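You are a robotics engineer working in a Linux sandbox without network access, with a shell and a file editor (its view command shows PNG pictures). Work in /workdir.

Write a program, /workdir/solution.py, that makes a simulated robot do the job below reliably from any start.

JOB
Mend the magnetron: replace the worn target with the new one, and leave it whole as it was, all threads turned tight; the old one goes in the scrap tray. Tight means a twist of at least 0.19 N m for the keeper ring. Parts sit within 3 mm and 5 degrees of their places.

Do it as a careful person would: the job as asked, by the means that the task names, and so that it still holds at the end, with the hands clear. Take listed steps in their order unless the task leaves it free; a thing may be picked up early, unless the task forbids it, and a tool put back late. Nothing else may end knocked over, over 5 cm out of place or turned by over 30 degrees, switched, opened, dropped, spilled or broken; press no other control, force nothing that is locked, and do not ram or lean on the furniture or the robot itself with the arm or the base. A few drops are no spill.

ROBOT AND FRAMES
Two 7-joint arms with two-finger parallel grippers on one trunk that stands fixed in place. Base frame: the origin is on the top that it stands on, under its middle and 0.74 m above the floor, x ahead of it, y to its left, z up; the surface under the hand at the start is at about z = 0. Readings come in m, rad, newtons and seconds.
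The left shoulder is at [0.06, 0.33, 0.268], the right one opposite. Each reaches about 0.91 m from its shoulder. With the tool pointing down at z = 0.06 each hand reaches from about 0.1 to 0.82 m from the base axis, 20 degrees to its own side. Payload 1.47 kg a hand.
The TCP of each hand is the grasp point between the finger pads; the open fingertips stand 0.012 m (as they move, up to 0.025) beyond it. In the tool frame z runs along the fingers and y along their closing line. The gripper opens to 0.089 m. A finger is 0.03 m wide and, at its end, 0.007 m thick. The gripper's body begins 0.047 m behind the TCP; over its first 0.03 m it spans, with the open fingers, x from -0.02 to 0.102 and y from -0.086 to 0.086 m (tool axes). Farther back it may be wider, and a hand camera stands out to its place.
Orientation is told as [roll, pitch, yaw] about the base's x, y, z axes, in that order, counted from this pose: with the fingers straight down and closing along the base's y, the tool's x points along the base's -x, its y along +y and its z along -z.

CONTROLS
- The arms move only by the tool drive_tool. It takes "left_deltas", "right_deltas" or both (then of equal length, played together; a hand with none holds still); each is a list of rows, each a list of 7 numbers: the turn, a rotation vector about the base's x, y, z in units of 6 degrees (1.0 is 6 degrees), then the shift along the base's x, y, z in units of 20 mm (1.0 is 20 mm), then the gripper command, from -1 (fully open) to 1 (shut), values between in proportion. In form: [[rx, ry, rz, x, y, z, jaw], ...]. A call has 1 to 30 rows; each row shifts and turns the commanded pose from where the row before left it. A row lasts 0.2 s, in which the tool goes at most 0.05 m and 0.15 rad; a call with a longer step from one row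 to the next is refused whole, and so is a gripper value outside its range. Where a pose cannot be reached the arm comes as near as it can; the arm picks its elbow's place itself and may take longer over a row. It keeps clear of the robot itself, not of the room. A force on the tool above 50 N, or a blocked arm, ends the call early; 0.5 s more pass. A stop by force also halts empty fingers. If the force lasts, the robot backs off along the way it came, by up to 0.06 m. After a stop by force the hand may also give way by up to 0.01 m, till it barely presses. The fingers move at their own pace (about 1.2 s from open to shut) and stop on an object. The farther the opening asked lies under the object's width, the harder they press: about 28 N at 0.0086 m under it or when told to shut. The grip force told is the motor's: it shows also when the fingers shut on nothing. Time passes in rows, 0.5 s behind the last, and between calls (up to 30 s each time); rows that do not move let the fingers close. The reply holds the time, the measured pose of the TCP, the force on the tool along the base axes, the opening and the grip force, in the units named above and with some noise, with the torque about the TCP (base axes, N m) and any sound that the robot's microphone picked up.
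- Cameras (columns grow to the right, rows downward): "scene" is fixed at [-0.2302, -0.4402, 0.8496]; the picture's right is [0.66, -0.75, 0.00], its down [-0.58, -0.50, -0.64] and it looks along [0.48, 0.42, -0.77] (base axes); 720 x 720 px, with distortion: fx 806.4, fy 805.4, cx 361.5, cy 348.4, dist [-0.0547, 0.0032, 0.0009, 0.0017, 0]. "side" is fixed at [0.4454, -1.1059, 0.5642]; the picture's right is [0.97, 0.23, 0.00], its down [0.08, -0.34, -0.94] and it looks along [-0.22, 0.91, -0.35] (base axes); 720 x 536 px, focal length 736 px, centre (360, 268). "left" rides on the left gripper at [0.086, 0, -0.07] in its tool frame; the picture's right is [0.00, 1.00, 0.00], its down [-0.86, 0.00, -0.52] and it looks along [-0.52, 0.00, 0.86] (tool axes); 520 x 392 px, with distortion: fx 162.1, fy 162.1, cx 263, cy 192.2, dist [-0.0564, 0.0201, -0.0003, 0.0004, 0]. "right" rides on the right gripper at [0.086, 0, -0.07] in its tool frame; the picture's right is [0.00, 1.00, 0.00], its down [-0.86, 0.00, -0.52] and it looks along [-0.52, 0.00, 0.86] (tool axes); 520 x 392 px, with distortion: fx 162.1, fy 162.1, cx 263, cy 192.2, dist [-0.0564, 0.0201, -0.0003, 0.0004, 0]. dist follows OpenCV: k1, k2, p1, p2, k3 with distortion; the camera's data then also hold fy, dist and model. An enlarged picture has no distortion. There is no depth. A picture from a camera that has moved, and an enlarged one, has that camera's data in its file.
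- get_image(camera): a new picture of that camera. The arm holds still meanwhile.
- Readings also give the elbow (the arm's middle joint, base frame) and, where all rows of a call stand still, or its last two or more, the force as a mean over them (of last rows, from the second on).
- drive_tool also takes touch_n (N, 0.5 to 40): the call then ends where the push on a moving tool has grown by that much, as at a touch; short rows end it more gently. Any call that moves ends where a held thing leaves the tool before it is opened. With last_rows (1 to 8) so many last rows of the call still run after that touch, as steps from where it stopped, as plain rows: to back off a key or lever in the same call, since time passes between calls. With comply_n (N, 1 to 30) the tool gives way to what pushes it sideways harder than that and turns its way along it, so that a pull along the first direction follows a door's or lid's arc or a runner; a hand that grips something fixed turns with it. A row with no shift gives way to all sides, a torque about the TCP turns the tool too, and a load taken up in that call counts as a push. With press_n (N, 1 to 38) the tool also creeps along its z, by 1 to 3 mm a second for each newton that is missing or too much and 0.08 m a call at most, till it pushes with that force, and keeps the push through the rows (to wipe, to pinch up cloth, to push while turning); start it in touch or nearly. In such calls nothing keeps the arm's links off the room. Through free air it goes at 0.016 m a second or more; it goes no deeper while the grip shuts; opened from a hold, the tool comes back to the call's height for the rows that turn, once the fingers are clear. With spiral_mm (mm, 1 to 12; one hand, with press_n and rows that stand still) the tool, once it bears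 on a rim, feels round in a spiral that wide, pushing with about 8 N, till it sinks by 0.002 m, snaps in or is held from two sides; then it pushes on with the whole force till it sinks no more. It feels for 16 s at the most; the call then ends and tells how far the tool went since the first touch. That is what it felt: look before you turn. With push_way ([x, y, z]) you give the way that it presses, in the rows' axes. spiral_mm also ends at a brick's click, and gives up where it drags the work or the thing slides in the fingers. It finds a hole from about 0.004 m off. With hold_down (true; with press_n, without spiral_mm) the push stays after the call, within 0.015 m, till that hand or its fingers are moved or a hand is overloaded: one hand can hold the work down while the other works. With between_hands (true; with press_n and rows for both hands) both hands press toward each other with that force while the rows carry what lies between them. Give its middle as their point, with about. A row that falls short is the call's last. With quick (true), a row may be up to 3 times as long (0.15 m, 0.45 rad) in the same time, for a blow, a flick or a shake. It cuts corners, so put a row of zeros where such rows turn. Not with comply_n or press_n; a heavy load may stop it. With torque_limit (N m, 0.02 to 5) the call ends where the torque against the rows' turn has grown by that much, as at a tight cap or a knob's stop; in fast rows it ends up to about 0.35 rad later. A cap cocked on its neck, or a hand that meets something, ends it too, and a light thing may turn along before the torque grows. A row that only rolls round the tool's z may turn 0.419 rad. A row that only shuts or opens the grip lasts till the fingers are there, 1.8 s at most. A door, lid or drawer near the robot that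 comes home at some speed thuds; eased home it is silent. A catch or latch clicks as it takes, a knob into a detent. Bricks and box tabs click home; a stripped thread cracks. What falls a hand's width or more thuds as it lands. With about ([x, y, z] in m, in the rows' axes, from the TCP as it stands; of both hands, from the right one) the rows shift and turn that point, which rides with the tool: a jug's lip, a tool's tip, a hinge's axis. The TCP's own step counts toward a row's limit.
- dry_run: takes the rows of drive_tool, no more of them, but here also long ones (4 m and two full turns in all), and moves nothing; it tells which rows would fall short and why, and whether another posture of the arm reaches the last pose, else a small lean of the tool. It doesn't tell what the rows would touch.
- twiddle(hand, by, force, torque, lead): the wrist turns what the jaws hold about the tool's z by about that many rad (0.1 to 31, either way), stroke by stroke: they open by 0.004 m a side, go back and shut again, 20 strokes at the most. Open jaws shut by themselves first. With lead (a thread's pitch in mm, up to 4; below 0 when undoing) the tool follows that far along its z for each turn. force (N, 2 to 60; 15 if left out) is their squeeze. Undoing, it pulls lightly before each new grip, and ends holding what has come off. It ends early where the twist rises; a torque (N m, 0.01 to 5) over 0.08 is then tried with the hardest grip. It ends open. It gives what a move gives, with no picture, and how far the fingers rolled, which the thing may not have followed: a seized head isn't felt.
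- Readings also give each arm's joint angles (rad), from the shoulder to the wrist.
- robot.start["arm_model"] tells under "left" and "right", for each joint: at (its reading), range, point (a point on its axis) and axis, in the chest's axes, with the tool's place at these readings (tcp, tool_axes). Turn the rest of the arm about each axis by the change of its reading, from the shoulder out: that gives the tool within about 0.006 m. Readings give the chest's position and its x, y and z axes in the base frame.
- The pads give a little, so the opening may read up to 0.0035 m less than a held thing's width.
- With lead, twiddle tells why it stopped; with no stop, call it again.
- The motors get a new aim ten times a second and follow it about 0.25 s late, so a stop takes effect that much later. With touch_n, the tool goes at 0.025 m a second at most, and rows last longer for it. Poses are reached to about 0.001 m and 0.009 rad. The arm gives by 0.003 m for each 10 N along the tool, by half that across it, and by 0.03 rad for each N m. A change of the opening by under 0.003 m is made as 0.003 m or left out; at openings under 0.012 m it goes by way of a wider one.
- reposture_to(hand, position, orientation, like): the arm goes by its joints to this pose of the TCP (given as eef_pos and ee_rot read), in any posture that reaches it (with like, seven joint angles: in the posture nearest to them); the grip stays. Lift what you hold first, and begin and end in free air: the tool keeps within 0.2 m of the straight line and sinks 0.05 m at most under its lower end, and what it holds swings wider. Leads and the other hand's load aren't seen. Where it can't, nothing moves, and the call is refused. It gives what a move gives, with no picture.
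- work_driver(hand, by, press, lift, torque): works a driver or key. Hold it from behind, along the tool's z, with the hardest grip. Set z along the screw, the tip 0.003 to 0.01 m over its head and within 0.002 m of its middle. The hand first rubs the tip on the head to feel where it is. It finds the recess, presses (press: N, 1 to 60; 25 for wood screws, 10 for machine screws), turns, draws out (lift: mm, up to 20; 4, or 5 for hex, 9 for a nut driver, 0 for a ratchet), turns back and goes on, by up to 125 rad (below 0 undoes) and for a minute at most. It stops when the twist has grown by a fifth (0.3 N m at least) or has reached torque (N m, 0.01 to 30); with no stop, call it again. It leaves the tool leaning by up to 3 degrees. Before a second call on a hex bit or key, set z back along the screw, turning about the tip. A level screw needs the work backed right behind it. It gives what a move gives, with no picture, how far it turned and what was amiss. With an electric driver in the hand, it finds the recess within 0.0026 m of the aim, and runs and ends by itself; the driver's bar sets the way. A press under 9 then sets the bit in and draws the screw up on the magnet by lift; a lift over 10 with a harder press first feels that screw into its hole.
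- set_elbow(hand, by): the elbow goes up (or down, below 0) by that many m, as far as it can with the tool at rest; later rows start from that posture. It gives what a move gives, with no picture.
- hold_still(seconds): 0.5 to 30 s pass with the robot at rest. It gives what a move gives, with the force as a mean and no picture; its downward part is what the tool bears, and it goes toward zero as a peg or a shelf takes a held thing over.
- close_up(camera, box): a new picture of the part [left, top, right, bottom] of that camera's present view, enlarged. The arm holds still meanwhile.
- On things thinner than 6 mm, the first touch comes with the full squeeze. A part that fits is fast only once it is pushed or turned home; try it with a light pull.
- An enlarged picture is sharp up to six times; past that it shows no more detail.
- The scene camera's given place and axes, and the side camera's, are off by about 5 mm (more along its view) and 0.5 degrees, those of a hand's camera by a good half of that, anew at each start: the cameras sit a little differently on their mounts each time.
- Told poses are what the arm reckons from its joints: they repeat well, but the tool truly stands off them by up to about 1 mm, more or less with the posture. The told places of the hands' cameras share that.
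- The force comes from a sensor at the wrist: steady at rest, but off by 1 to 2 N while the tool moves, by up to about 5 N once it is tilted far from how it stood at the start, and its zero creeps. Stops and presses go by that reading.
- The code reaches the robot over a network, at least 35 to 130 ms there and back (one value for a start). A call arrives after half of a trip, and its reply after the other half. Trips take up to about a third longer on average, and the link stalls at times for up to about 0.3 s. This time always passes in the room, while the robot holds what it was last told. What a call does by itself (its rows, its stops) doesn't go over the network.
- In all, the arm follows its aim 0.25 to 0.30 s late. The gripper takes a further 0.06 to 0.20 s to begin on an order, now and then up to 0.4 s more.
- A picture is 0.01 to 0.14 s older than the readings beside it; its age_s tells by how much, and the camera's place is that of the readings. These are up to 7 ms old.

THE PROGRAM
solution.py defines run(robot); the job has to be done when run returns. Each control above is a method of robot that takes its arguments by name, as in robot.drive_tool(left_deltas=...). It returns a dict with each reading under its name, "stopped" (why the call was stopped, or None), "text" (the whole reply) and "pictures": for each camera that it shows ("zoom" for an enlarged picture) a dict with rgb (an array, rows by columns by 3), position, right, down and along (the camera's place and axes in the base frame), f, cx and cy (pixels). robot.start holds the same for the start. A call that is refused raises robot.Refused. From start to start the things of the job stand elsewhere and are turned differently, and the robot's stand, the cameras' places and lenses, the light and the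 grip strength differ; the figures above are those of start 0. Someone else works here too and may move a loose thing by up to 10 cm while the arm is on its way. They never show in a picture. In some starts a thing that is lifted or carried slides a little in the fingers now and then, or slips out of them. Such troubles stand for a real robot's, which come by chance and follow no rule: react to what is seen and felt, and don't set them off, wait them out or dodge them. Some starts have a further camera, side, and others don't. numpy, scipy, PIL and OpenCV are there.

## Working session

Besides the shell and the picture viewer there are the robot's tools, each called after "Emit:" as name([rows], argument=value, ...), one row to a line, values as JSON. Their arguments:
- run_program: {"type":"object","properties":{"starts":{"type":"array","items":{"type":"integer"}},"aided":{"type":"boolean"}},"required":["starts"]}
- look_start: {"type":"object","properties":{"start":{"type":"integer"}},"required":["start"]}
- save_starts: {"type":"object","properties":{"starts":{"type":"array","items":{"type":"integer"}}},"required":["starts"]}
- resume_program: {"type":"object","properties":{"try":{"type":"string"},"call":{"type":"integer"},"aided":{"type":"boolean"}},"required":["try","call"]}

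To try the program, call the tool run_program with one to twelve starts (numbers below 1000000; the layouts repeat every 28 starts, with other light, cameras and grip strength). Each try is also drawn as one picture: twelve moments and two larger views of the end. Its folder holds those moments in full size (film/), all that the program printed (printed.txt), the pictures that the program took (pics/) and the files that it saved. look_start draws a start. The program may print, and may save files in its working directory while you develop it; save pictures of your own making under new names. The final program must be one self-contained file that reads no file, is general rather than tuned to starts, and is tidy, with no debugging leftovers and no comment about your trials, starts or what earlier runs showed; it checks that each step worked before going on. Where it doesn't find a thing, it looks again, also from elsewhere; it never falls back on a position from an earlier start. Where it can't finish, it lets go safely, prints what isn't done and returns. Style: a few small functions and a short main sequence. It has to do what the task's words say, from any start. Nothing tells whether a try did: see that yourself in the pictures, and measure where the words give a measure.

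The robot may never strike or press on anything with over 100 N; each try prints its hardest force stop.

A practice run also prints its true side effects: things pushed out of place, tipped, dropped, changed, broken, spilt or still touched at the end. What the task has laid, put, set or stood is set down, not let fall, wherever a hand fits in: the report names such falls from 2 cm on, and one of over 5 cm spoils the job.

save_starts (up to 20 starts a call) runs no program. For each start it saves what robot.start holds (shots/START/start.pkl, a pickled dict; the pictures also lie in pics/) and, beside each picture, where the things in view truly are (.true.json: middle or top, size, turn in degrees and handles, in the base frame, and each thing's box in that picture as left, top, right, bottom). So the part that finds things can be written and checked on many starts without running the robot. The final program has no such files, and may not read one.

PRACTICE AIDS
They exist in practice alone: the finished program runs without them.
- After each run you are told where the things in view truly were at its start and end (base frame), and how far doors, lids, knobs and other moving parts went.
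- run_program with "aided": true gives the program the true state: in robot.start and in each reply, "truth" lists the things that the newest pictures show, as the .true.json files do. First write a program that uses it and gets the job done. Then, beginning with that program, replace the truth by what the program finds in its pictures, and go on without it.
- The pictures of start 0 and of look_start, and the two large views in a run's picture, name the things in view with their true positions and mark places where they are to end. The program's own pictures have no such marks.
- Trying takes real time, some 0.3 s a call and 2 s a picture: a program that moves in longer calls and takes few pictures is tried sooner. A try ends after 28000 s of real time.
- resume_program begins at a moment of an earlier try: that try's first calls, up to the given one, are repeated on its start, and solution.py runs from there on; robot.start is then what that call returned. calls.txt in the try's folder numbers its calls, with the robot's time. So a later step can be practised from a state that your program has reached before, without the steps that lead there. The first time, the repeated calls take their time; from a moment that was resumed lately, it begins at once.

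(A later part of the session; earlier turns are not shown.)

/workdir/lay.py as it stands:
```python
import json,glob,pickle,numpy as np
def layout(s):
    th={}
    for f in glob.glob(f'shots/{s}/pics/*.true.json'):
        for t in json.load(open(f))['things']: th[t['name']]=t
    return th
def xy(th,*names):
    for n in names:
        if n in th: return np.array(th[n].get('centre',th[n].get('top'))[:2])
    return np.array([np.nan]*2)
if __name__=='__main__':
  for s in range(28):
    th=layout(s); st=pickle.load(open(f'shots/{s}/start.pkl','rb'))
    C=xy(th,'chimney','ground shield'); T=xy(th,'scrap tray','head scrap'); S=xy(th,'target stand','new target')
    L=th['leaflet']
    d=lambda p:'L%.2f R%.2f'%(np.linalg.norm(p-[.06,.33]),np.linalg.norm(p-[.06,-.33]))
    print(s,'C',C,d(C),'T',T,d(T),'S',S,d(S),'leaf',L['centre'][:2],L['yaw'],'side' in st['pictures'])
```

```bash
cd /workdir && cat src/e_aided.py; cat build.sh; cat v/d2.py
```

```text
@dataclass(eq=False)
class Part:
    name: str
    width: float
    height: float
    seat: float
    bite: float
    depth: float
    place: np.ndarray = None
    turn: float = 0.0
    yaw: float = None
    fitted: bool = True
    tilt: float = 0.0

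def true_pose(part):
    t = TRUTH[part.name]; c = np.array(t['centre']); yaw = np.radians(t['yaw'])
    if part.name == 'shutter': c = c + 0.0405 * heading(yaw)
    return at_height(c, c[2] - part.height / 2), yaw + np.pi, t['tilt']

class Job:
    def __init__(self, robot):
        self.hands = [Hand(robot, 'left'), Hand(robot, 'right')]
        self.hand = self.hands[0]
        self.shutter = Part('shutter', 0.022, 0.030, 0.101, 0.018, 0.012)
        self.chimney = Part('chimney', 0.052, 0.024, 0.075, 0.007, 0.008)
        self.shield = Part('ground shield', 0.059, 0.050, 0.032, 0.026, 0.040)
        self.ring = Part('keeper ring', 0.051, 0.015, 0.055, 0.003, 0.012)
        self.worn = Part('worn target', 0.038, 0.006, 0.060, 0.0025, 0.002)
        self.new = Part('new target', 0.038, 0.006, 0.060, 0.0015, 0.002, fitted=False)
        self.parts = [self.shutter, self.chimney, self.shield, self.ring, self.worn, self.new]

    def rest(self, hand):
        out = hand.side * np.pi / 2
        goal = at_height(hand.shoulder + 0.52 * heading(out), 0.34)
        turn = out - bearing(hand.position - hand.shoulder)
        hand.travel(Pose(goal, hand.aim.yaw + turn), 0.34)

    def survey(self):
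        self.rest(self.hands[1])
        hand = self.hand; views = []
        tag('survey')
        for y, yaw in ((0.17, 0), (0.17, np.pi), (-0.15, np.pi), (-0.15, 0)):
            hand.travel(hand.stance(np.array([0.28, y, 0.31]), yaw), 0.31)
            views.append(hand.look())
        self.centre = at_height(TRUTH['chimney']['centre'], 0); self.post_way = np.radians(TRUTH['chimney']['yaw'])
        self.post = self.centre + 0.066 * heading(self.post_way)
        self.tray = at_height(TRUTH['scrap tray']['centre'], 0)
        for part in self.parts: part.place = at_height(self.centre, part.seat)
        self.shutter.place = at_height(self.post, 0.101); self.shutter.turn = self.post_way + np.pi
        self.new.place = true_pose(self.new)[0]; self.stand = at_height(self.new.place, 0)
        free = free_cells(views)
        known = (apart(GRID, self.centre) < 0.125) | (apart(GRID, self.tray) < 0.095) | (apart(GRID, self.stand) < 0.045)
        self.room = signed_distance(~free); self.clutter = signed_distance(~free & ~known)
        cv2.imwrite('free.png', free.astype(np.uint8) * 255)
        options = [hand.stance(self.centre, self.post_way + k * np.pi).yaw for k in (0, 1)]
        middle = bearing(self.centre - hand.shoulder) + np.pi
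        self.work_yaw = min(options, key=lambda y: abs(y - middle))
        self.view_yaw = self.work_yaw + 0.5 * np.sign(middle - self.work_yaw)
        tag('calibrate')
        for turn, z in ((-1.2, 0.18), (0.0, 0.22), (1.2, 0.18)):
            hand.travel(Pose(at_height(self.centre, z), self.work_yaw + turn))
            hand.look_closely(at_height(self.centre, 0.01), 0.125)

    def pillars(self, without):
        things = [(*self.post[:2], 0.009, 0.112), (*self.centre[:2], 0.06, 0.028), (0, 0, 0.062, 0.3)]
        things += [(*h.shoulder[:2], 0.07, 0.4) for h in self.hands]
        if apart(without.place, self.centre) > 0.01: things.append((*self.centre[:2], 0.028, 0.062))
        for p in self.parts:
            if p is not without and apart(p.place, without.place) > 0.01:
                things.append((*p.place[:2], p.width / 2, p.place[2] + p.height))
                if p is self.shutter: things.append((*(p.place + 0.066 * heading(p.turn))[:2], 0.028, p.place[2] + 0.003))
        return things

    def grasp_pose(self, part, place, yaw, lean):
        pose = Pose(np.array(place), yaw, np.array([0, lean, 0]))
        return pose.shifted((part.bite + 0.008 * abs(lean)) * UP - tip_length(part.width) * pose.axes[:, 2])

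    def stance(self, part, place, wish, yaws=None, leans=(0, 0.07, -0.07, 0.14, -0.14, 0.24, -0.24)):
        hand = self.hand; opening = part.width + 0.016
        old, part.place = part.place, place; pillars = self.pillars(part); part.place = old
        for lean in leans:
            rated = []
            for yaw in (wish + np.arange(24) * TAU / 24 if yaws is None else yaws):
                pose = self.grasp_pose(part, place, hand.stance(place, yaw).yaw, lean)
                gap, points = clearance(pose, opening, pillars)
                wrist = np.pi - abs(pose.yaw - bearing(place - hand.shoulder) - np.pi)
                cost = (60 * max(0, 0.015 - gap) + 8 * max(0, 0.01 - on_grid(self.clutter, points).min())
                        + max(0, 0.7 - wrist) + 0.05 * abs(wrap(yaw - wish)))
                far = apart(pose.position - 0.247 * pose.axes[:, 2], hand.shoulder)
                if gap > 0.002 and far < 0.70: rated.append((cost, gap, pose))
            for cost, gap, pose in sorted(rated, key=lambda r: r[0])[:14]:
                if hand.reaches(hand.route(pose, TRAVEL_HEIGHT)):
                    print('stance', part.name, np.round(pose.position, 3), round(pose.yaw, 2), 'lean', lean, round(cost, 2), round(gap, 3)); return pose
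                print('unreachable', round(pose.yaw, 2), lean, hand.robot.dry_run(**hand.rows(hand.route(pose, TRAVEL_HEIGHT)))['text'][:200].replace('\n', ' '))
        raise Failure('no reach')

    def parking(self, part):
        hand = self.hand
        reach = apart(GRID, hand.shoulder); short = lambda need, have: np.maximum(0, need - have)
        big = 0.025 if part is self.shutter else 0
        cost = apart(GRID, self.centre) + 20 * short(0.05 + big, self.room) + 5 * short(0.11, self.clutter)
        cost += 10 * (short(0.27, reach) + short(reach, 0.6) + short(0.23, apart(GRID, self.hands[1].shoulder)))
        cost += 10 * (short(0.13 + big, apart(GRID, self.post)) + short(0.13, apart(GRID, self.centre)))
        for other in self.parts:
            if other is not part and not other.fitted:
                middle = other.place + (0.03 * heading(other.turn) if other is self.shutter else 0)
                cost += 10 * short(0.11 + big + (0.025 if other is self.shutter else 0), apart(GRID, middle))
        for share in (0.6, 0.8):
            cost += 3 * short(0.08, on_grid(self.clutter, self.centre + share * (GRID - self.centre)))
        spot = GRID.reshape(-1, 3)[np.argmin(cost)]
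        print('parking', part.name, spot, cost.min())
        return spot.copy()

    def see(self, part, what, point=None):
        tag(what, part.name)
        middle = (part.place if point is None else point) + UP * part.height / 2
        if part is self.shutter: self.hand.look_closely(middle + 0.035 * heading(part.turn), 0.07)
        else: self.hand.look_closely(middle, 0.045)
        place, turn, tilt = true_pose(part)
        print('truth', part.name, np.round(place, 4), round(np.degrees(turn)), 'tilt', tilt, 'off', np.round(1000 * (place - (middle - UP * part.height / 2)), 1), part.name in TRUTH['seen'])
        return place, turn, tilt

    def grasp(self, part, wish=None):
        hand = self.hand
        for attempt in range(4):
            if part is self.shutter: yaws = [part.turn + self.shutter_grip]
            else: yaws = None
            wish_ = wish if wish is not None else self.view_yaw if part.fitted or part.yaw is None else part.yaw
            pose = self.stance(part, part.place, wish_, yaws)
            hand.opening = part.width + 0.016
            hover = max(part.place[2] + part.height + 0.02, 0.06) + tip_length(hand.opening)
            hand.travel(pose.at(hover))
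            place, turn, tilt = self.see(part, 'before grasp')
            if part.name not in TRUTH['seen']:
                hand.move(hand.aim.at(0.25)); tag('search'); hand.look(); place, turn, tilt = true_pose(part)
            moved = apart(place, part.place) > 0.006
            part.place, part.turn = place, turn
            if tilt > 15: raise Failure(f'{part.name} lies tilted')
            if moved: print('MOVED'); part.fitted = False; continue
            pose = self.grasp_pose(part, place, pose.yaw, pose.lean[1])
            hand.move(pose.at(hover))
            if hand.feel_down(pose.position[2], 0.025, 5): print('TOUCHED'); continue
            hand.settle(pose)
            width = hand.grip(0)
            if abs(width - part.width) < 0.003:
                self.hold = part.place - hand.position; self.hold_pose = hand.pose; self.hold_turn = part.turn - hand.pose.yaw
                return
            print('WRONG WIDTH'); hand.grip(part.width + 0.016)
        raise Failure(f'could not grasp the {part.name}')

    def held(self, part, what):
        hand = self.hand; now = hand.pose
        expected = now.position + now.axes @ self.hold_pose.axes.T @ self.hold
        part.turn = now.yaw + self.hold_turn
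        place, turn, tilt = self.see(part, what, expected)
        if np.linalg.norm(place - expected) > 0.025:
            raise Retry('not in hand')
        if np.linalg.norm(place - expected) > 0.0018 or tilt > 1.5: print('SLID')
        self.hold, self.hold_pose, self.hold_turn = place - now.position, now, turn - now.yaw
        return place, turn

    def lift(self, part):
        hand = self.hand
        self.held(part, 'gripped'); hand.loaded = True; hand.sounds = ''
        was_fitted, part.fitted = part.fitted, False
        if was_fitted and part in (self.shutter, self.shield):
            for _ in range(10):
                hand.move(hand.aim.shifted(0.003 * UP), 0.005)
                if hand.heard('pop'): break
        hand.move(hand.aim.shifted((part.depth + 0.008) * UP), 0.02)
        self.held(part, 'lifted')

    def carry_height(self, part):
        return 0.127 + part.bite + tip_length(part.width)

    def set_down(self, part, spot, wish):
        hand = self.hand; leans = [hand.aim.lean[1]]
        if part is self.shutter:
            pose = self.stance(part, spot, wish, None, leans); spot = spot - 0.03 * heading(pose.yaw + self.hold_turn)
            pose = self.stance(part, spot, pose.yaw, [pose.yaw], leans)
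        else: pose = self.stance(part, spot, wish, None, leans)
        hand.travel(pose.shifted(0.06 * UP), self.carry_height(part))
        self.held(part, 'over spot')
        floor = spot[2] - self.hold[2]
        hand.move(pose.at(floor + 0.012), 0.06)
        hand.feel_down(floor - 0.006)
        part.place = at_height(hand.position + self.hold, spot[2]); part.yaw = pose.yaw
        hand.grip(part.width + 0.016)
        hand.move(hand.aim.shifted((part.height + 0.035) * UP))
        part.place, part.turn, _ = self.see(part, 'set down')

    def retrying(self, part, step):
        for attempt in range(4):
            try: return step()
            except Retry as e:
                print('RETRY', part.name, e)
                hand = self.hand
                tag('dropped', part.name); hand.look()
                hand.grip(part.width + 0.016); hand.move(hand.aim.at(0.25)); hand.look()
                part.place, part.turn, tilt = true_pose(part); part.fitted = False
                print('now at', TRUTH[part.name], part.name in TRUTH['seen'])
        raise Failure('too many retries')

    def take_off(self, part):
        def step():
            self.grasp(part); self.lift(part)
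            self.set_down(part, self.parking(part), self.hand.aim.yaw)
        self.retrying(part, step)

    def unscrew(self):
        hand, ring = self.hand, self.ring
        self.grasp(ring, self.work_yaw - 0.96)
        self.held(ring, 'gripped')
        for k in range(6):
            hand.move(hand.aim.shifted(0, 0.03), turn_speed=0.1)
        for stroke in range(18):
            hand.move(hand.aim.shifted(0.0003 * UP, 1.92 if stroke else 1.74), turn_speed=0.7 if stroke == 0 else 1.4)
            if stroke >= 7:
                down = hand.aim
                hand.move(down.shifted(0.003 * UP), 0.01)
                if hand.force()[2] > -2.8: break
                hand.move(down)
            hand.grip(ring.width + 0.011)
            hand.move(hand.aim.shifted(0, -1.92), turn_speed=2.0)
            hand.grip(0)
        else: raise Failure('ring stays on')
        print('STROKES', stroke + 1)
        ring.fitted = False
        def step():
            if hand.opening > 0: self.grasp(ring)
            self.lift(ring); self.set_down(ring, self.parking(ring), self.view_yaw)
        self.retrying(ring, step)

    def scrap(self):
        def step():
            self.grasp(self.worn); self.lift(self.worn)
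            self.tray = at_height(TRUTH['scrap tray']['centre'], 0)
            out = self.tray - self.hand.shoulder
            self.set_down(self.worn, at_height(self.tray + unit(out) * min(0.02, max(0, 0.22 - np.linalg.norm(out))), 0.004), self.view_yaw)
        self.retrying(self.worn, step)

    def offer(self, part, yaw):
        hand = self.hand
        self.grasp(part); self.lift(part)
        seat = at_height(self.post if part is self.shutter else self.centre, part.seat)
        if part is self.shutter: yaw = self.post_way + np.pi - self.hold_turn
        pose = hand.stance(seat, yaw); pose.lean = hand.aim.lean
        pose = pose.shifted(UP * (part.depth + 0.008) - pose.axes @ self.hold_pose.axes.T @ self.hold)
        hand.travel(pose, self.carry_height(part))
        for _ in range(2):
            place, turn = self.held(part, 'over seat')
            turn = wrap(self.post_way + np.pi - turn) if part is self.shutter else 0
            miss = at_height(seat - place, 0)
            if np.linalg.norm(miss) < 0.0015 and abs(turn) < 0.02: break
            hand.move(hand.aim.shifted(miss, turn), 0.02)
        tag('seat', part.name); hand.look_closely(at_height(self.centre, 0.04), 0.085)
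        hand.settle(Pose(hand.position + (miss if np.linalg.norm(miss) < 0.0015 else 0), hand.aim.yaw))
        bottom = seat[2] - self.hold[2]
        hand.feel_down(bottom - 0.004, 0.01, 4)
        print('short of seat', round(1000 * (hand.position[2] - bottom), 1), hand.force())
        return seat

    def fit(self, part):
        hand = self.hand
        def step():
            seat = self.offer(part, self.view_yaw)
            self.held(part, 'touched down')
            hand.grip(part.width + 0.016)
            part.place, part.fitted = seat, True
            top = part.seat + part.height
            hand.move(hand.aim.at(top + 0.02 + 0.025))
            if part in (self.shutter, self.shield):
                self.see(part, 'before push')
                if part is self.shield:
                    hand.move(Pose(at_height(seat, top - 0.004 + tip_length(0.045)), hand.aim.yaw), 0.05); hand.grip(0)
                else:
                    hand.grip(0); hand.feel_down(top + tip_length(0) - 0.002, 0.02)
                for k in range(12):
                    hand.move(hand.aim.shifted(-0.002 * UP), 0.005)
                    if hand.heard('snap') or hand.reading('ft_force')[2] > 36: break
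                hand.move(hand.aim.at(hand.position[2]), 0.02)
                hand.grip(part.width + 0.016)
                hand.move(hand.aim.at(top + 0.045), 0.05)
            self.see(part, 'fitted')
        self.retrying(part, step)

    def screw_on(self):
        hand, ring = self.hand, self.ring
        self.retrying(ring, lambda: self.offer(ring, self.work_yaw + 0.96))
        self.held(ring, 'touched down')
        hand.move(hand.aim.shifted(-0.0005 * UP))
        for stroke in range(16):
            start = hand.aim
            done = not hand.move(start.shifted(-0.0003 * UP, -1.92), turn_speed=1.0, torque_limit=0.3)
            if done:
                for k in range(12):
                    hand.move(hand.aim.shifted(0, -0.04), turn_speed=0.1); hand.force(); print('torque', hand.reading('torque'))
                    if hand.reading('torque')[2] < -0.33: break
            hand.grip(ring.width + 0.011)
            if done: break
            hand.move(hand.aim.shifted(0, 1.92), turn_speed=2.0)
            hand.grip(0)
        print('STROKES', stroke + 1)
        ring.place, ring.fitted = at_height(self.centre, ring.seat), True
        hand.move(hand.aim.shifted(0.035 * UP)); hand.move(Pose(hand.aim.position, self.view_yaw))
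        self.see(ring, 'fitted')

def run(robot):
    job = Job(robot)
    try:
        job.survey()
        hand = job.hand
        middle = bearing(job.post - hand.shoulder) + np.pi
        job.shutter_grip = min((-np.pi / 2, np.pi / 2), key=lambda g: abs(hand.stance(job.post, job.shutter.turn + g).yaw - middle))
        for part in (job.shutter, job.chimney, job.shield): job.take_off(part)
        job.unscrew(); job.scrap(); job.fit(job.new); job.screw_on()
        for part in (job.shield, job.chimney, job.shutter): job.fit(part)
        hand.move(hand.aim.at(0.25)); tag('end'); hand.look()
        print('DONE')
    except (Failure, Retry) as e:
        print('FAILED', e)
cd /workdir; cat src/a_head.py src/b_hand.py src/c_bench.py src/d_truth.py src/e_aided.py > solution.py; python -m py_compile solution.py
import glob,pickle,sys,json,os
sys.path.insert(0,'/workdir'); os.chdir('/workdir')
for _f in os.environ.get('MODS','a_head b_shapes c_sight').split(): exec(compile(open(f'/workdir/s2/{_f}.py').read(),_f,'exec'))
import lay
np.set_printoptions(suppress=True,linewidth=170)
RUNS=['012_start1','013_start5','013_start2','013_start8']+[f'016_start{s}' for s in (0,2,5,6,7,8,9,21,23,26)]
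def load(run,n):
    d=pickle.load(open(f'/workdir/runs/{run}/data/{n:03d}.pkl','rb')); d['n']=n; d['run']=run; return d
def loadall(run): return [load(run,int(f[-7:-4])) for f in sorted(glob.glob(f'/workdir/runs/{run}/data/*.pkl'))]
def tru(d,name):
    for t in d['truth'] or []:
        if t['name']==name: return t
def centre_of(run): return np.append(lay.xy(lay.layout(int(run.split('start')[1]) % 28), 'chimney', 'ground shield'), 0)
def draw(view,pts,scale=1,col=(255,0,0),im=None):
    if im is None:
        im=np.clip(view.rgb,0,255).astype(np.uint8).copy()
        if scale!=1: im=cv2.resize(im,None,fx=scale,fy=scale,interpolation=cv2.INTER_CUBIC if scale>1 else cv2.INTER_AREA)
    for q in view.project(np.reshape(pts,(-1,3))):
        q=(q+0.5)*scale-0.5
        if np.all(abs(q)<5000): cv2.circle(im,(int(round(q[0])),int(round(q[1]))),1 if scale>1 else 0,col,-1)
    return im
def label(im,t): cv2.putText(im,t,(3,14),0,0.45,(255,255,0),1); return im
def save(ims,nc,name='my/t.png'):
    ims=list(ims)
    while len(ims)%nc: ims.append(ims[0]*0)
    cv2.imwrite(name,np.vstack([np.hstack(ims[i:i+nc]) for i in range(0,len(ims),nc)])[...,::-1])
def ortho(v,c,half,res):
    g=np.arange(-half,half,res); P=np.stack(np.meshgrid(c[0]-g,c[1]-g,[c[2]],indexing='ij'),-1)[:,:,0]
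    return sample(v.rgb,v.project(P)).astype(np.uint8)
```

```bash
cd /workdir && cat v/cal2.py v/prof.py v/prof2.py lay.py; python lay.py 2>/dev/null | head -80
```

```text
from d2 import *
NAMES='hx hy zp rf zf rd zd0 zd1 rk zk yk sw zs'.split()
G0=np.array([65,90,8,56.5,20,28,101,103,10.5,131,65.5,5,104.])
SG=np.array([.5,.5,1,1,3,.3,.2,.2,1,.2,.3,1,1])
def model(g):
    hx,hy,zp,rf,zf,rd,zd0,zd1,rk,zk,yk,sw,zs=g
    return (block((-hx,hx),(-hy,hy),(0,zp))+turned((0,8),(rf,zf),(0,zf))+disc(56,8,zf-1).plain()+disc(29.5,15,75).plain()+disc(26,75,99).plain()+disc(rd,zd0,zd1)
        +(turned((0,125),(rk,zk),(0,zk),count=24)+disc(11,101,130).plain()+disc(6,8,101).plain()).moved(y=-yk)+block((-sw,sw),(-55,-28),(101,zs)).plain())
CAL=pickle.load(open('v/cal.pkl','rb'))
S=np.array([.003]*3+[.005]*3+[.0007]*3+[.004])
data=[]
for run in RUNS:
    data.append((run,centre_of(run),[View(load(run,n)['picture']) for n in (5,6,7)]))
X=np.array([CAL[r] for r in RUNS]); g=G0.copy()
for it,reach in enumerate((5,4,3,2.5,2.5)):
    m=model(g); dm=[(model(g+0.01*e).points-m.points)/0.01 for e in np.eye(len(g))]
    A=[];B=[]
    for k,(run,C,V) in enumerate(data):
        for v in V:
            def pix(x,P):
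                v.correct(x[:6]); return v.project(Frame(C+x[6:9],rotation(UP*x[9])).place(P))
            x=X[k]; v.correct(x[:6]); f=Frame(C+x[6:9],rotation(UP*x[9]))
            rays=unit(f.local(v.camera.position)-m.points); seen=~m.contains(m.points+np.cumsum(np.geomspace(0.0006,0.004,60))[:,None,None]*rays).any(0)
            P=m.points[seen]; px,n=v.outline(f.place(P),m.tangents[seen]@f.axes.T); off,w=v.nearest_edges(px,n,reach); w=w/np.sqrt(1+(off/(reach/4))**2)
            J=np.zeros((len(P),X.size+len(g)))
            for j in range(10): J[:,k*10+j]=np.sum((pix(x+1e-5*np.eye(10)[j],P)-px)*n,-1)/1e-5
            for j in range(len(g)): J[:,X.size+j]=np.sum((pix(x,P+0.01*dm[j][seen])-px)*n,-1)/0.01
            A.append(J*w[:,None]/2); B.append(off*w/2)
    s=np.concatenate([np.tile(S,len(X)),SG]); cur=np.concatenate([X.ravel(),g-G0])
    d=np.linalg.lstsq(np.vstack(A+[np.diag(1/s)]),np.concatenate(B+[-cur/s]),rcond=None)[0]
    X=X+d[:X.size].reshape(X.shape); g=g+d[X.size:]
    print(dict(zip(NAMES,np.round(g,2).tolist())),np.sqrt(np.mean(np.concatenate(B)**2))*2)
print(np.round(1000*X,1)); print(np.round(1000*X.mean(0),1))
pickle.dump(dict(zip(RUNS,X)),open('v/cal2.pkl','wb'))
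ims=[]
for k in (4,10):
  run,C,V=data[k]; x=X[k]; f=Frame(C+x[6:9],rotation(UP*x[9]))
  for v in V: v.correct(x[:6]); ims.append(draw(v,f.place(model(g).edges(f,v.camera.position)[0])))
save(ims,3)
from d2 import *
CAL=pickle.load(open('v/cal2.pkl','rb'))
ALL=[d for r in RUNS for d in loadall(r)]
PROF={
'chimney':[(23.2,0),(26,0),(26,23.3),(25.3,24),(23.9,24),(23.2,22.6)],
'ground shield':[(27,0),(29.5,0),(29.5,42),(28.5,43),(22.5,43),(22.5,48.6),(21.2,50),(19.6,50),(19.6,40),(27,40)],
'keeper ring':[(22.6,0),(25.3,0),(25.3,14),(24.3,15),(17.8,15),(16.3,13.4),(16.3,12),(22.6,12)],
'worn target':[(0,0),(19,0),(19,6),(15.4,6),(11,2.5),(6.5,6),(0,6)],
'new target':[(0,0),(19,0),(19,6),(0,6)]}
def tframe(d,name,x):
    t=tru(d,name)
    if not t or t['tilt']>0: return None
    c=np.array(t['centre']); z=t['foot_top_z'][0]
    if name=='keeper ring': z=(t['foot_top_z'][0]+t['foot_top_z'][1])/2-0.0075
    return Frame(np.array([c[0],c[1],z])+x[6:9])
DEPTHS=np.cumsum(np.geomspace(0.0006,0.004,60))[:,None,None]
for name in sys.argv[1:]:
    g0=np.array(PROF[name],float); g=g0.copy(); items=[]
    for d in ALL:
        if d['tag'].endswith(name) and d['tag'].split()[0] in ('before','gripped','lifted','over','set','touched','fitted') and d['picture']['f']>300:
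            x=CAL[d['run']]; f=tframe(d,name,x)
            if f is None: continue
            v=View(d['picture'],x[:6])
            if not v.inside(v.project(f.position)): continue
            sh=lattice(steps(0.002,0.0005),steps(0.002,0.0005)); f0=f
            f=f.nudged(sh[np.argmax(scan(turned(*g),f,sh,[v],1.5))])
            items.append([d,v,f0,np.concatenate([f.position-f0.position,np.zeros(2)])])
    S=np.array([.0015,.0015,.0005,.006,.006]); idx=np.where(g[:,0]>0)[0]
    for reach in (5,4,3,3,2.5,2.5,2.5):
        m=turned(*g); cid=np.repeat(idx,48); rad=unit(m.points*(1,1,0))
        H=np.diag(np.full(g.size,1/0.7**2)); b=-(g-g0).ravel()/0.7**2; found=np.zeros(len(g)); tot=np.zeros(len(g)); back=[]
        for it in items:
            d,v,f0,x=it; F=lambda x:f0.nudged(x[:3],np.append(x[3:],0)); f=F(x)
            seen=~m.contains(m.points+DEPTHS*unit(f.local(v.camera.position)-m.points)).any(0); P=m.points[seen]
            px,n=v.outline(f.place(P),m.tangents[seen]@f.axes.T); off,w=v.nearest_edges(px,n,reach); w=w/np.sqrt(1+(off/(reach/5))**2)/2
            np.add.at(found,cid[seen],(w>0)&(abs(off)<1)); np.add.at(tot,cid[seen],1)
            dd=lambda Q:np.sum((v.project(Q)-px)*n,-1)
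            Jp=np.stack([dd(F(x+1e-5*e).place(P))/1e-5 for e in np.eye(5)],1)*w[:,None]
            Jg=np.zeros((len(P),g.size)); i=np.arange(len(P))
            Jg[i,2*cid[seen]]=dd(f.place(P+1e-5*rad[seen]))/0.01*w; Jg[i,2*cid[seen]+1]=dd(f.place(P+1e-5*UP))/0.01*w
            r=off*w; Hp=np.linalg.inv(Jp.T@Jp+np.diag(1/S**2)); bp=Jp.T@r-x/S**2; W=Jg.T@Jp
            H+=Jg.T@Jg-W@Hp@W.T; b+=Jg.T@r-W@Hp@bp; back.append((Hp,bp,W))
        dg=np.linalg.solve(H,b); g=g+dg.reshape(g.shape)
        for it,(Hp,bp,W) in zip(items,back): it[3]=it[3]+Hp@(bp-W.T@dg)
    X=np.array([it[3] for it in items])*1000
    print(name,len(items),'mean',X.mean(0).round(2),'sd',X.std(0).round(2))
    for q,a,t in zip(g,found,tot): print('  ',q.round(2),f'{a/max(t,1):.2f}',round(t/len(items)))
from d2 import *
CAL=pickle.load(open('v/cal2.pkl','rb'))
ALL=[d for r in RUNS for d in loadall(r)]
DEPTHS=np.cumsum(np.geomspace(0.0006,0.004,60))[:,None,None]
def bundle(model,g0,sg,items,S,reaches=(6,5,4,3,3,2.5,2.5)):
    g=g0.copy(); S=np.array(S)
    for reach in reaches:
        m=model(g); dm=[(model(g+0.01*e).points-m.points) for e in np.eye(len(g))]
        H=np.diag(1/sg**2); b=-(g-g0)/sg**2; back=[]; fo=[]
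        for it in items:
            d,v,f0,x=it; F=lambda x:f0.nudged(x[:3],x[3:]); f=F(x)
            seen=~m.contains(m.points+DEPTHS*unit(f.local(v.camera.position)-m.points)).any(0); P=m.points[seen]
            px,n=v.outline(f.place(P),m.tangents[seen]@f.axes.T); off,w=v.nearest_edges(px,n,reach); w=w/np.sqrt(1+(off/(reach/5))**2)/2
            fo.append(np.mean((w>0)&(abs(off)<1))); dd=lambda Q:np.sum((v.project(Q)-px)*n,-1)
            Jp=np.stack([dd(F(x+1e-5*e).place(P))/1e-5 for e in np.eye(6)],1)*w[:,None]
            Jg=np.stack([dd(f.place(P+q[seen]))/0.01 for q in dm],1)*w[:,None]
            r=off*w; Hp=np.linalg.inv(Jp.T@Jp+np.diag(1/S**2)); bp=Jp.T@r-x/S**2; W=Jg.T@Jp
            H=H+Jg.T@Jg-W@Hp@W.T; b=b+Jg.T@r-W@Hp@bp; back.append((Hp,bp,W))
        dg=np.linalg.solve(H,b); g=g+dg
        for it,(Hp,bp,W) in zip(items,back): it[3]=it[3]+Hp@(bp-W.T@dg)
    X=np.array([it[3] for it in items])*1000
    print(len(items),'g',g.round(2),'\n mean',X.mean(0).round(2),'sd',X.std(0).round(2),'support',np.percentile(fo,[0,50,100]).round(2))
    ims=[]
    for it in items[::max(1,len(items)//3)][:3]:
        d,v,f0,x=it; f=f0.nudged(x[:3],x[3:]); ims.append(draw(v,f.place(model(g).edges(f,v.camera.position)[0])))
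    return ims
def gather(test,fr,model,g0,rng=0.002):
    items=[]
    for d in ALL:
        if not test(d): continue
        x=CAL[d['run']]; f0=fr(d)
        if f0 is None: continue
        f0=f0.nudged(x[6:9]); v=View(d['picture'],x[:6])
        if not v.inside(v.project(f0.position)): continue
        sh=lattice(steps(rng,0.0005),steps(rng,0.0005)); s=sh[np.argmax(scan(model(g0),f0,sh,[v],1.5))]
        items.append([d,v,f0,np.concatenate([s,np.zeros(3)])])
    return items
def shutter(g):
    rd,z0,z1,xd,sw,zs0,zs1,rk,zk=g
    return (disc(rd,z0,z1).moved(x=xd)+block((12,41),(-sw,sw),(zs0,zs1),2)+turned((0,20),(rk,zk),(0,zk),count=32)+disc(11,0,29).plain())
def sf(d):
    t=tru(d,'shutter')
    if not t or t['tilt']>0: return
    yaw=np.radians(t['yaw']); c=np.array(t['centre'])+0.041*heading(yaw)
    return Frame(at_height(c,t['foot_top_z'][0]),rotation(UP*(yaw+np.pi)))
g0=np.array([28,0.6,2.2,66,6,0,3,10.4,29.2])
ims=bundle(shutter,g0,np.array([.3,.5,.5,.3,1,1,1,.5,.5]),gather(lambda d:d['tag'].endswith('shutter') and d['tag'].split()[0] not in('seat','spot'),sf,shutter,g0),[.001,.001,.0005,.008,.008,.015])
def stand(g):
    r0,z0,r1,z1,rp=g
    return turned((0,0),(r0,0),(r0,z0),(r1,z1),(rp,z1),(rp,26),(0,26))+turned((0,0),(19.1,0.3),(19.15,5.9),(0,5.9)).moved(z=26)
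def tf(d):
    t=tru(d,'new target'); return Frame(at_height(t['centre'],0)) if t else None
g0=np.array([30,4,28,6,11.])
ims+=bundle(stand,g0,np.array([.3,2,2,2,3]),gather(lambda d:d['tag'] in('before grasp new target','gripped new target'),tf,stand,g0),[.001,.001,.0003,.002,.002,1e-6],(12,10,8,6,5,4,3,2.5))
def tray(g):
    o,i,z,fl=g
    b=lambda lo,hi:(block((lo,hi),(-45,45),(4,z),5))
    P=[];T=[]
    for k in range(4):
        R=rotation(UP*k*TAU/4)
        for r,zz in ((o,z),(i,z),(fl,4)):
            p=lattice([r],np.arange(-42,43,6.),[zz])/1000; P.append(p@R.T); T.append(np.tile(R[:,1],(len(p),1)))
    return Shape(np.vstack(P),np.vstack(T),lambda p:(abs(np.max(abs(p[...,:2]),-1)-0.058)<0.0015)&(p[...,2]<0.025))
def yf(d):
    t=tru(d,'scrap tray'); return Frame(at_height(t['centre'],0),rotation(UP*np.radians(t['yaw']))) if t else None
g0=np.array([60,56.5,26,54.])
ims+=bundle(tray,g0,np.array([1,2,1,3]),gather(lambda d:d['tag'] in('survey','over spot worn target','set down worn target','spot','dropped worn target'),yf,tray,g0),[.001,.001,.0003,.002,.002,.01])
save(ims,3)
import json,glob,pickle,numpy as np
def layout(s):
    th={}
    for f in glob.glob(f'shots/{s}/pics/*.true.json'):
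        for t in json.load(open(f))['things']: th[t['name']]=t
    return th
def xy(th,*names):
    for n in names:
        if n in th: return np.array(th[n].get('centre',th[n].get('top'))[:2])
    return np.array([np.nan]*2)
if __name__=='__main__':
  for s in range(28):
    th=layout(s); st=pickle.load(open(f'shots/{s}/start.pkl','rb'))
    C=xy(th,'chimney','ground shield'); T=xy(th,'scrap tray','head scrap'); S=xy(th,'target stand','new target')
    L=th['leaflet']
    d=lambda p:'L%.2f R%.2f'%(np.linalg.norm(p-[.06,.33]),np.linalg.norm(p-[.06,-.33]))
    print(s,'C',C,d(C),'T',T,d(T),'S',S,d(S),'leaf',L['centre'][:2],L['yaw'],'side' in st['pictures'])
0 C [ 0.21 -0.02] L0.38 R0.34 T [0.215 0.18 ] L0.22 R0.53 S [ 0.067 -0.162] L0.49 R0.17 leaf [0.502, -0.114] -93.0 True
1 C [ 0.21 -0.02] L0.38 R0.34 T [0.215 0.18 ] L0.22 R0.53 S [ 0.139 -0.171] L0.51 R0.18 leaf [0.519, -0.125] -86.0 True
2 C [ 0.21 -0.02] L0.38 R0.34 T [0.215 0.18 ] L0.22 R0.53 S [ 0.07  -0.175] L0.51 R0.16 leaf [0.505, -0.057] -103.0 True
3 C [ 0.21 -0.02] L0.38 R0.34 T [0.215 0.18 ] L0.22 R0.53 S [ 0.076 -0.137] L0.47 R0.19 leaf [0.493, -0.112] -101.0 True
4 C [ 0.21 -0.12] L0.47 R0.26 T [0.215 0.08 ] L0.29 R0.44 S [ 0.309 -0.196] L0.58 R0.28 leaf [0.505, -0.276] -88.0 True
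5 C [0.26 0.23] L0.22 R0.59 T [0.265 0.43 ] L0.23 R0.79 S [0.322 0.069] L0.37 R0.48 leaf [0.498, 0.254] -84.0 True
6 C [0.26 0.23] L0.22 R0.59 T [0.265 0.43 ] L0.23 R0.79 S [0.156 0.172] L0.18 R0.51 leaf [0.497, 0.24] -100.0 True
7 C [ 0.21 -0.12] L0.47 R0.26 T [0.215 0.08 ] L0.29 R0.44 S [ 0.242 -0.319] L0.67 R0.18 leaf [0.457, -0.358] -70.0 True
8 C [ 0.21 -0.02] L0.38 R0.34 T [0.215 0.18 ] L0.22 R0.53 S [ 0.194 -0.143] L0.49 R0.23 leaf [0.506, 0.014] -98.0 True
9 C [0.26 0.13] L0.28 R0.50 T [0.265 0.33 ] L0.21 R0.69 S [ 0.132 -0.033] L0.37 R0.31 leaf [0.528, 0.098] -85.0 True
10 C [ 0.21 -0.02] L0.38 R0.34 T [0.215 0.18 ] L0.22 R0.53 S [ 0.249 -0.22 ] L0.58 R0.22 leaf [0.53, -0.113] -91.0 True
11 C [ 0.21 -0.07] L0.43 R0.30 T [0.215 0.13 ] L0.25 R0.49 S [ 0.077 -0.121] L0.45 R0.21 leaf [0.445, -0.259] -107.0 True
12 C [0.26 0.13] L0.28 R0.50 T [0.265 0.33 ] L0.21 R0.69 S [ 0.213 -0.023] L0.38 R0.34 leaf [0.533, -0.003] -95.0 True
13 C [0.26 0.13] L0.28 R0.50 T [0.265 0.33 ] L0.21 R0.69 S [0.127 0.042] L0.30 R0.38 leaf [0.501, 0.073] -72.0 True
14 C [0.26 0.13] L0.28 R0.50 T [0.265 0.33 ] L0.21 R0.69 S [ 0.182 -0.079] L0.43 R0.28 leaf [0.497, -0.04] -95.0 True
15 C [0.26 0.23] L0.22 R0.59 T [0.265 0.43 ] L0.23 R0.79 S [0.334 0.09 ] L0.36 R0.50 leaf [0.505, 0.058] -87.0 True
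16 C [ 0.16 -0.17] L0.51 R0.19 T [0.165 0.03 ] L0.32 R0.38 S [ 0.207 -0.378] L0.72 R0.15 leaf [0.355, -0.364] -90.0 True
17 C [0.26 0.13] L0.28 R0.50 T [0.265 0.33 ] L0.21 R0.69 S [ 0.167 -0.014] L0.36 R0.33 leaf [0.511, -0.037] -88.0 True
18 C [ 0.21 -0.12] L0.47 R0.26 T [0.215 0.08 ] L0.29 R0.44 S [ 0.312 -0.235] L0.62 R0.27 leaf [0.519, -0.087] -86.0 True
19 C [0.26 0.23] L0.22 R0.59 T [0.265 0.43 ] L0.23 R0.79 S [0.218 0.105] L0.27 R0.46 leaf [0.471, 0.242] -91.0 True
20 C [0.26 0.23] L0.22 R0.59 T [0.265 0.43 ] L0.23 R0.79 S [0.112 0.123] L0.21 R0.46 leaf [0.452, 0.245] -89.0 True
21 C [ 0.21 -0.02] L0.38 R0.34 T [0.215 0.18 ] L0.22 R0.53 S [ 0.173 -0.243] L0.58 R0.14 leaf [0.541, -0.138] -89.0 True
22 C [0.26 0.23] L0.22 R0.59 T [0.265 0.43 ] L0.23 R0.79 S [0.219 0.087] L0.29 R0.45 leaf [0.512, 0.023] -70.0 True
23 C [ 0.21 -0.02] L0.38 R0.34 T [0.215 0.18 ] L0.22 R0.53 S [ 0.333 -0.213] L0.61 R0.30 leaf [0.529, -0.16] -89.0 True
24 C [ 0.21 -0.02] L0.38 R0.34 T [0.215 0.18 ] L0.22 R0.53 S [ 0.204 -0.223] L0.57 R0.18 leaf [0.502, -0.203] -99.0 True
25 C [0.26 0.13] L0.28 R0.50 T [0.265 0.33 ] L0.21 R0.69 S [ 0.173 -0.001] L0.35 R0.35 leaf [0.5, -0.004] -71.0 True
26 C [0.21 0.03] L0.34 R0.39 T [0.215 0.23 ] L0.18 R0.58 S [ 0.093 -0.137] L0.47 R0.20 leaf [0.528, 0.028] -93.0 True
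27 C [ 0.21 -0.07] L0.43 R0.30 T [0.215 0.13 ] L0.25 R0.49 S [ 0.096 -0.135] L0.47 R0.20 leaf [0.501, -0.057] -91.0 True
```

View /workdir/start0/pics/000_scene.png

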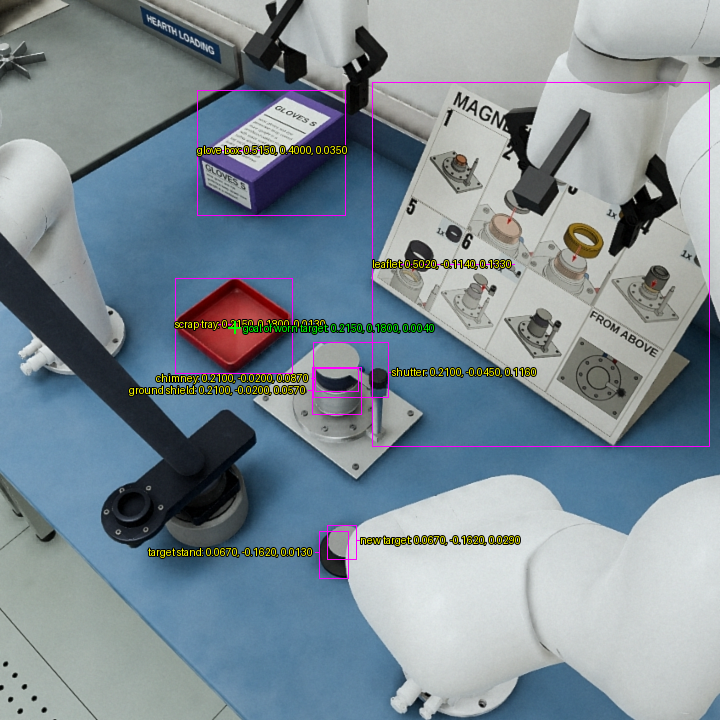

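View /workdir/my/t.png

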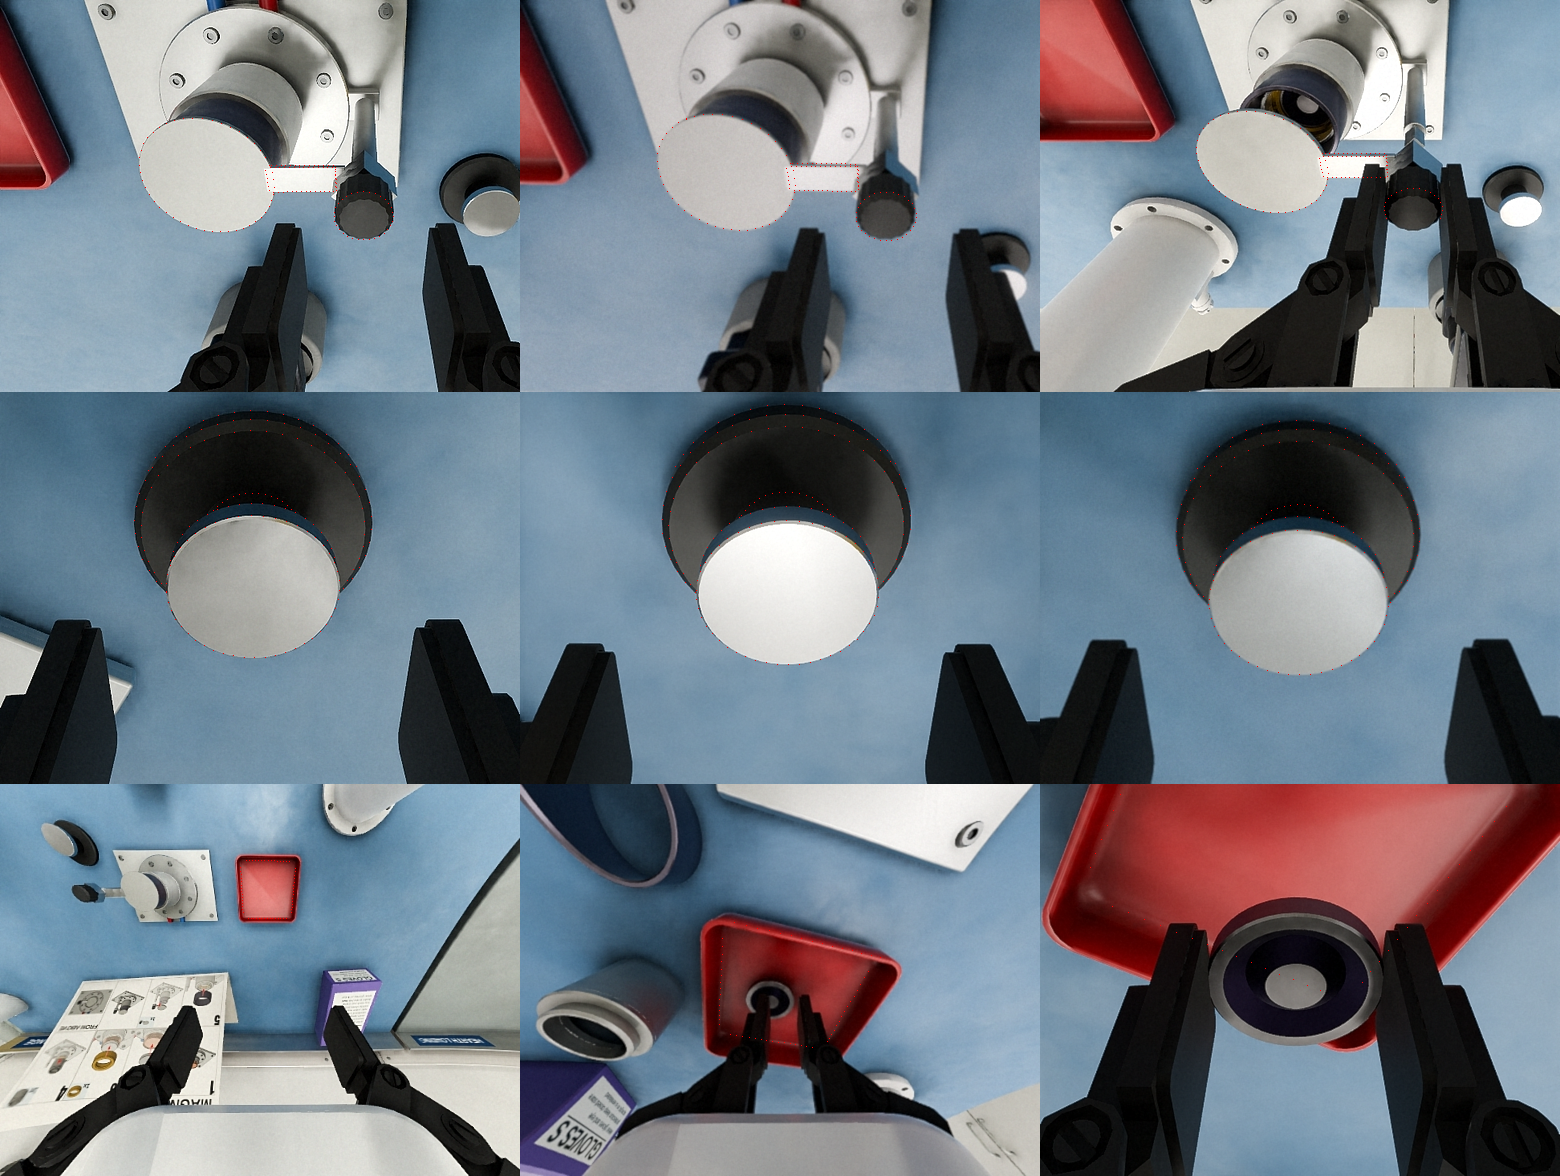

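```bash
cd /workdir && grep -h -B1 "SLID" runs/016_start*/printed.txt | grep truth | head -40; python - <<'E'
import lay,collections
c=collections.Counter()
for s in range(28):
    th=lay.layout(s)
    for k in th: c[k]+=1
    print(s,[(k,th[k].get('centre',th[k].get('top')),th[k].get('yaw')) for k in th if k in('glove box','scrap tray')])
print(c)
th=lay.layout(0)
for k,v in th.items(): print(k,v)
E
```

```text
truth keeper ring [ 0.211  -0.019   0.0715] 133 tilt 0 off [ 1.2  1.1 -3.2] True
truth shutter [ 0.3661 -0.0271  0.058 ] 132 tilt 3 off [ 0.3 -0.7 -2.6] True
truth ground shield [0.36  0.53  0.053] 89 tilt 0 off [ 0.1 -0.4 -6.5] True
truth ground shield [ 0.21  -0.02   0.081] 89 tilt 0 off [-0.1 -0.6 -5.2] True
truth ground shield [0.325 0.23  0.049] 89 tilt 0 off [ 0.1  0.4 -5.5] True
0 [('scrap tray', [0.215, 0.18, 0.013], -90.0), ('glove box', [0.515, 0.4, 0.035], -86.0)]
1 [('scrap tray', [0.215, 0.18, 0.013], -90.0)]
2 [('scrap tray', [0.215, 0.18, 0.013], -90.0), ('glove box', [0.515, 0.4, 0.035], -86.0)]
3 [('glove box', [0.515, 0.4, 0.035], -86.0), ('scrap tray', [0.215, 0.18, 0.013], -90.0)]
4 [('glove box', [0.515, 0.3, 0.035], -86.0), ('scrap tray', [0.215, 0.08, 0.013], -90.0)]
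5 [('scrap tray', [0.265, 0.43, 0.013], -90.0), ('glove box', [0.565, 0.65, 0.035], -86.0)]
6 [('scrap tray', [0.265, 0.43, 0.013], -90.0), ('glove box', [0.565, 0.65, 0.035], -86.0)]
7 [('scrap tray', [0.215, 0.08, 0.013], -90.0)]
8 [('scrap tray', [0.215, 0.18, 0.013], -90.0), ('glove box', [0.515, 0.4, 0.035], -86.0)]
9 [('glove box', [0.565, 0.55, 0.035], -86.0), ('scrap tray', [0.265, 0.33, 0.013], -90.0)]
10 [('scrap tray', [0.215, 0.18, 0.013], -90.0)]
11 [('scrap tray', [0.215, 0.13, 0.013], -90.0)]
12 [('glove box', [0.565, 0.55, 0.035], -86.0), ('scrap tray', [0.265, 0.33, 0.013], -90.0)]
13 [('glove box', [0.565, 0.55, 0.035], -86.0), ('scrap tray', [0.265, 0.33, 0.013], -90.0)]
14 [('glove box', [0.565, 0.55, 0.035], -86.0), ('scrap tray', [0.265, 0.33, 0.013], -90.0)]
15 [('scrap tray', [0.265, 0.43, 0.013], -90.0), ('glove box', [0.565, 0.65, 0.035], -86.0)]
16 [('glove box', [0.465, 0.25, 0.035], -86.0)]
17 [('glove box', [0.565, 0.55, 0.035], -86.0), ('scrap tray', [0.265, 0.33, 0.013], -90.0)]
18 [('scrap tray', [0.215, 0.08, 0.013], -90.0)]
19 [('scrap tray', [0.265, 0.43, 0.013], -90.0), ('glove box', [0.565, 0.65, 0.035], -86.0)]
20 [('scrap tray', [0.265, 0.43, 0.013], -90.0), ('glove box', [0.565, 0.65, 0.035], -86.0)]
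21 []
22 [('scrap tray', [0.265, 0.43, 0.013], -90.0), ('glove box', [0.565, 0.65, 0.035], -86.0)]
23 [('scrap tray', [0.215, 0.18, 0.013], -90.0)]
24 [('scrap tray', [0.215, 0.18, 0.013], -90.0), ('glove box', [0.515, 0.4, 0.035], -86.0)]
25 [('scrap tray', [0.265, 0.33, 0.013], -90.0), ('glove box', [0.565, 0.55, 0.035], -86.0)]
26 [('scrap tray', [0.215, 0.23, 0.013], -90.0), ('glove box', [0.515, 0.45, 0.035], -86.0)]
27 [('scrap tray', [0.215, 0.13, 0.013], -90.0), ('glove box', [0.515, 0.35, 0.035], -86.0)]
Counter({'new target': 28, 'chimney': 28, 'ground shield': 28, 'shutter': 28, 'leaflet': 28, 'head scrap': 27, 'scrap tray': 26, 'target stand': 22, 'glove box': 21, 'wash bottle': 7})
new target {'name': 'new target', 'centre': [0.067, -0.162, 0.029], 'size': [0.038, 0.038, 0.006], 'yaw': -67.0, 'tilt': 0, 'foot_top_z': [0.026, 0.032]}
chimney {'name': 'chimney', 'centre': [0.21, -0.02, 0.087], 'size': [0.052, 0.052, 0.024], 'yaw': -90.0, 'tilt': 0, 'foot_top_z': [0.075, 0.099], 'box': [163, 21, 181, 64]}
ground shield {'name': 'ground shield', 'centre': [0.21, -0.02, 0.057], 'size': [0.059, 0.059, 0.05], 'yaw': -90.0, 'tilt': 0, 'foot_top_z': [0.032, 0.082], 'box': [159, 16, 194, 70]}
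shutter {'name': 'shutter', 'centre': [0.21, -0.045, 0.116], 'size': [0.107, 0.056, 0.03], 'yaw': -90.0, 'tilt': 0, 'foot_top_z': [0.101, 0.131], 'box': [69, -1, 173, 62]}
head scrap {'name': 'head scrap', 'top': [0.215, 0.18, 0.004], 'size': [0.114, 0.114], 'yaw': -90.0}
leaflet {'name': 'leaflet', 'centre': [0.502, -0.114, 0.133], 'size': [0.42, 0.193, 0.265], 'yaw': -93.0, 'tilt': 0, 'foot_top_z': [0.0, 0.265], 'box': [-26, 147, 250, 300]}
scrap tray {'name': 'scrap tray', 'centre': [0.215, 0.18, 0.013], 'size': [0.12, 0.12, 0.025], 'yaw': -90.0, 'tilt': 0, 'foot_top_z': [0.0, 0.025], 'box': [254, 6, 326, 91]}
glove box {'name': 'glove box', 'centre': [0.515, 0.4, 0.035], 'size': [0.12, 0.23, 0.07], 'yaw': -86.0, 'tilt': 0, 'foot_top_z': [0.0, 0.07], 'box': [329, 147, 406, 234]}
target stand {'name': 'target stand', 'centre': [0.067, -0.162, 0.013], 'size': [0.06, 0.06, 0.026], 'yaw': -67.0, 'tilt': 0, 'foot_top_z': [0.0, 0.026]}
```

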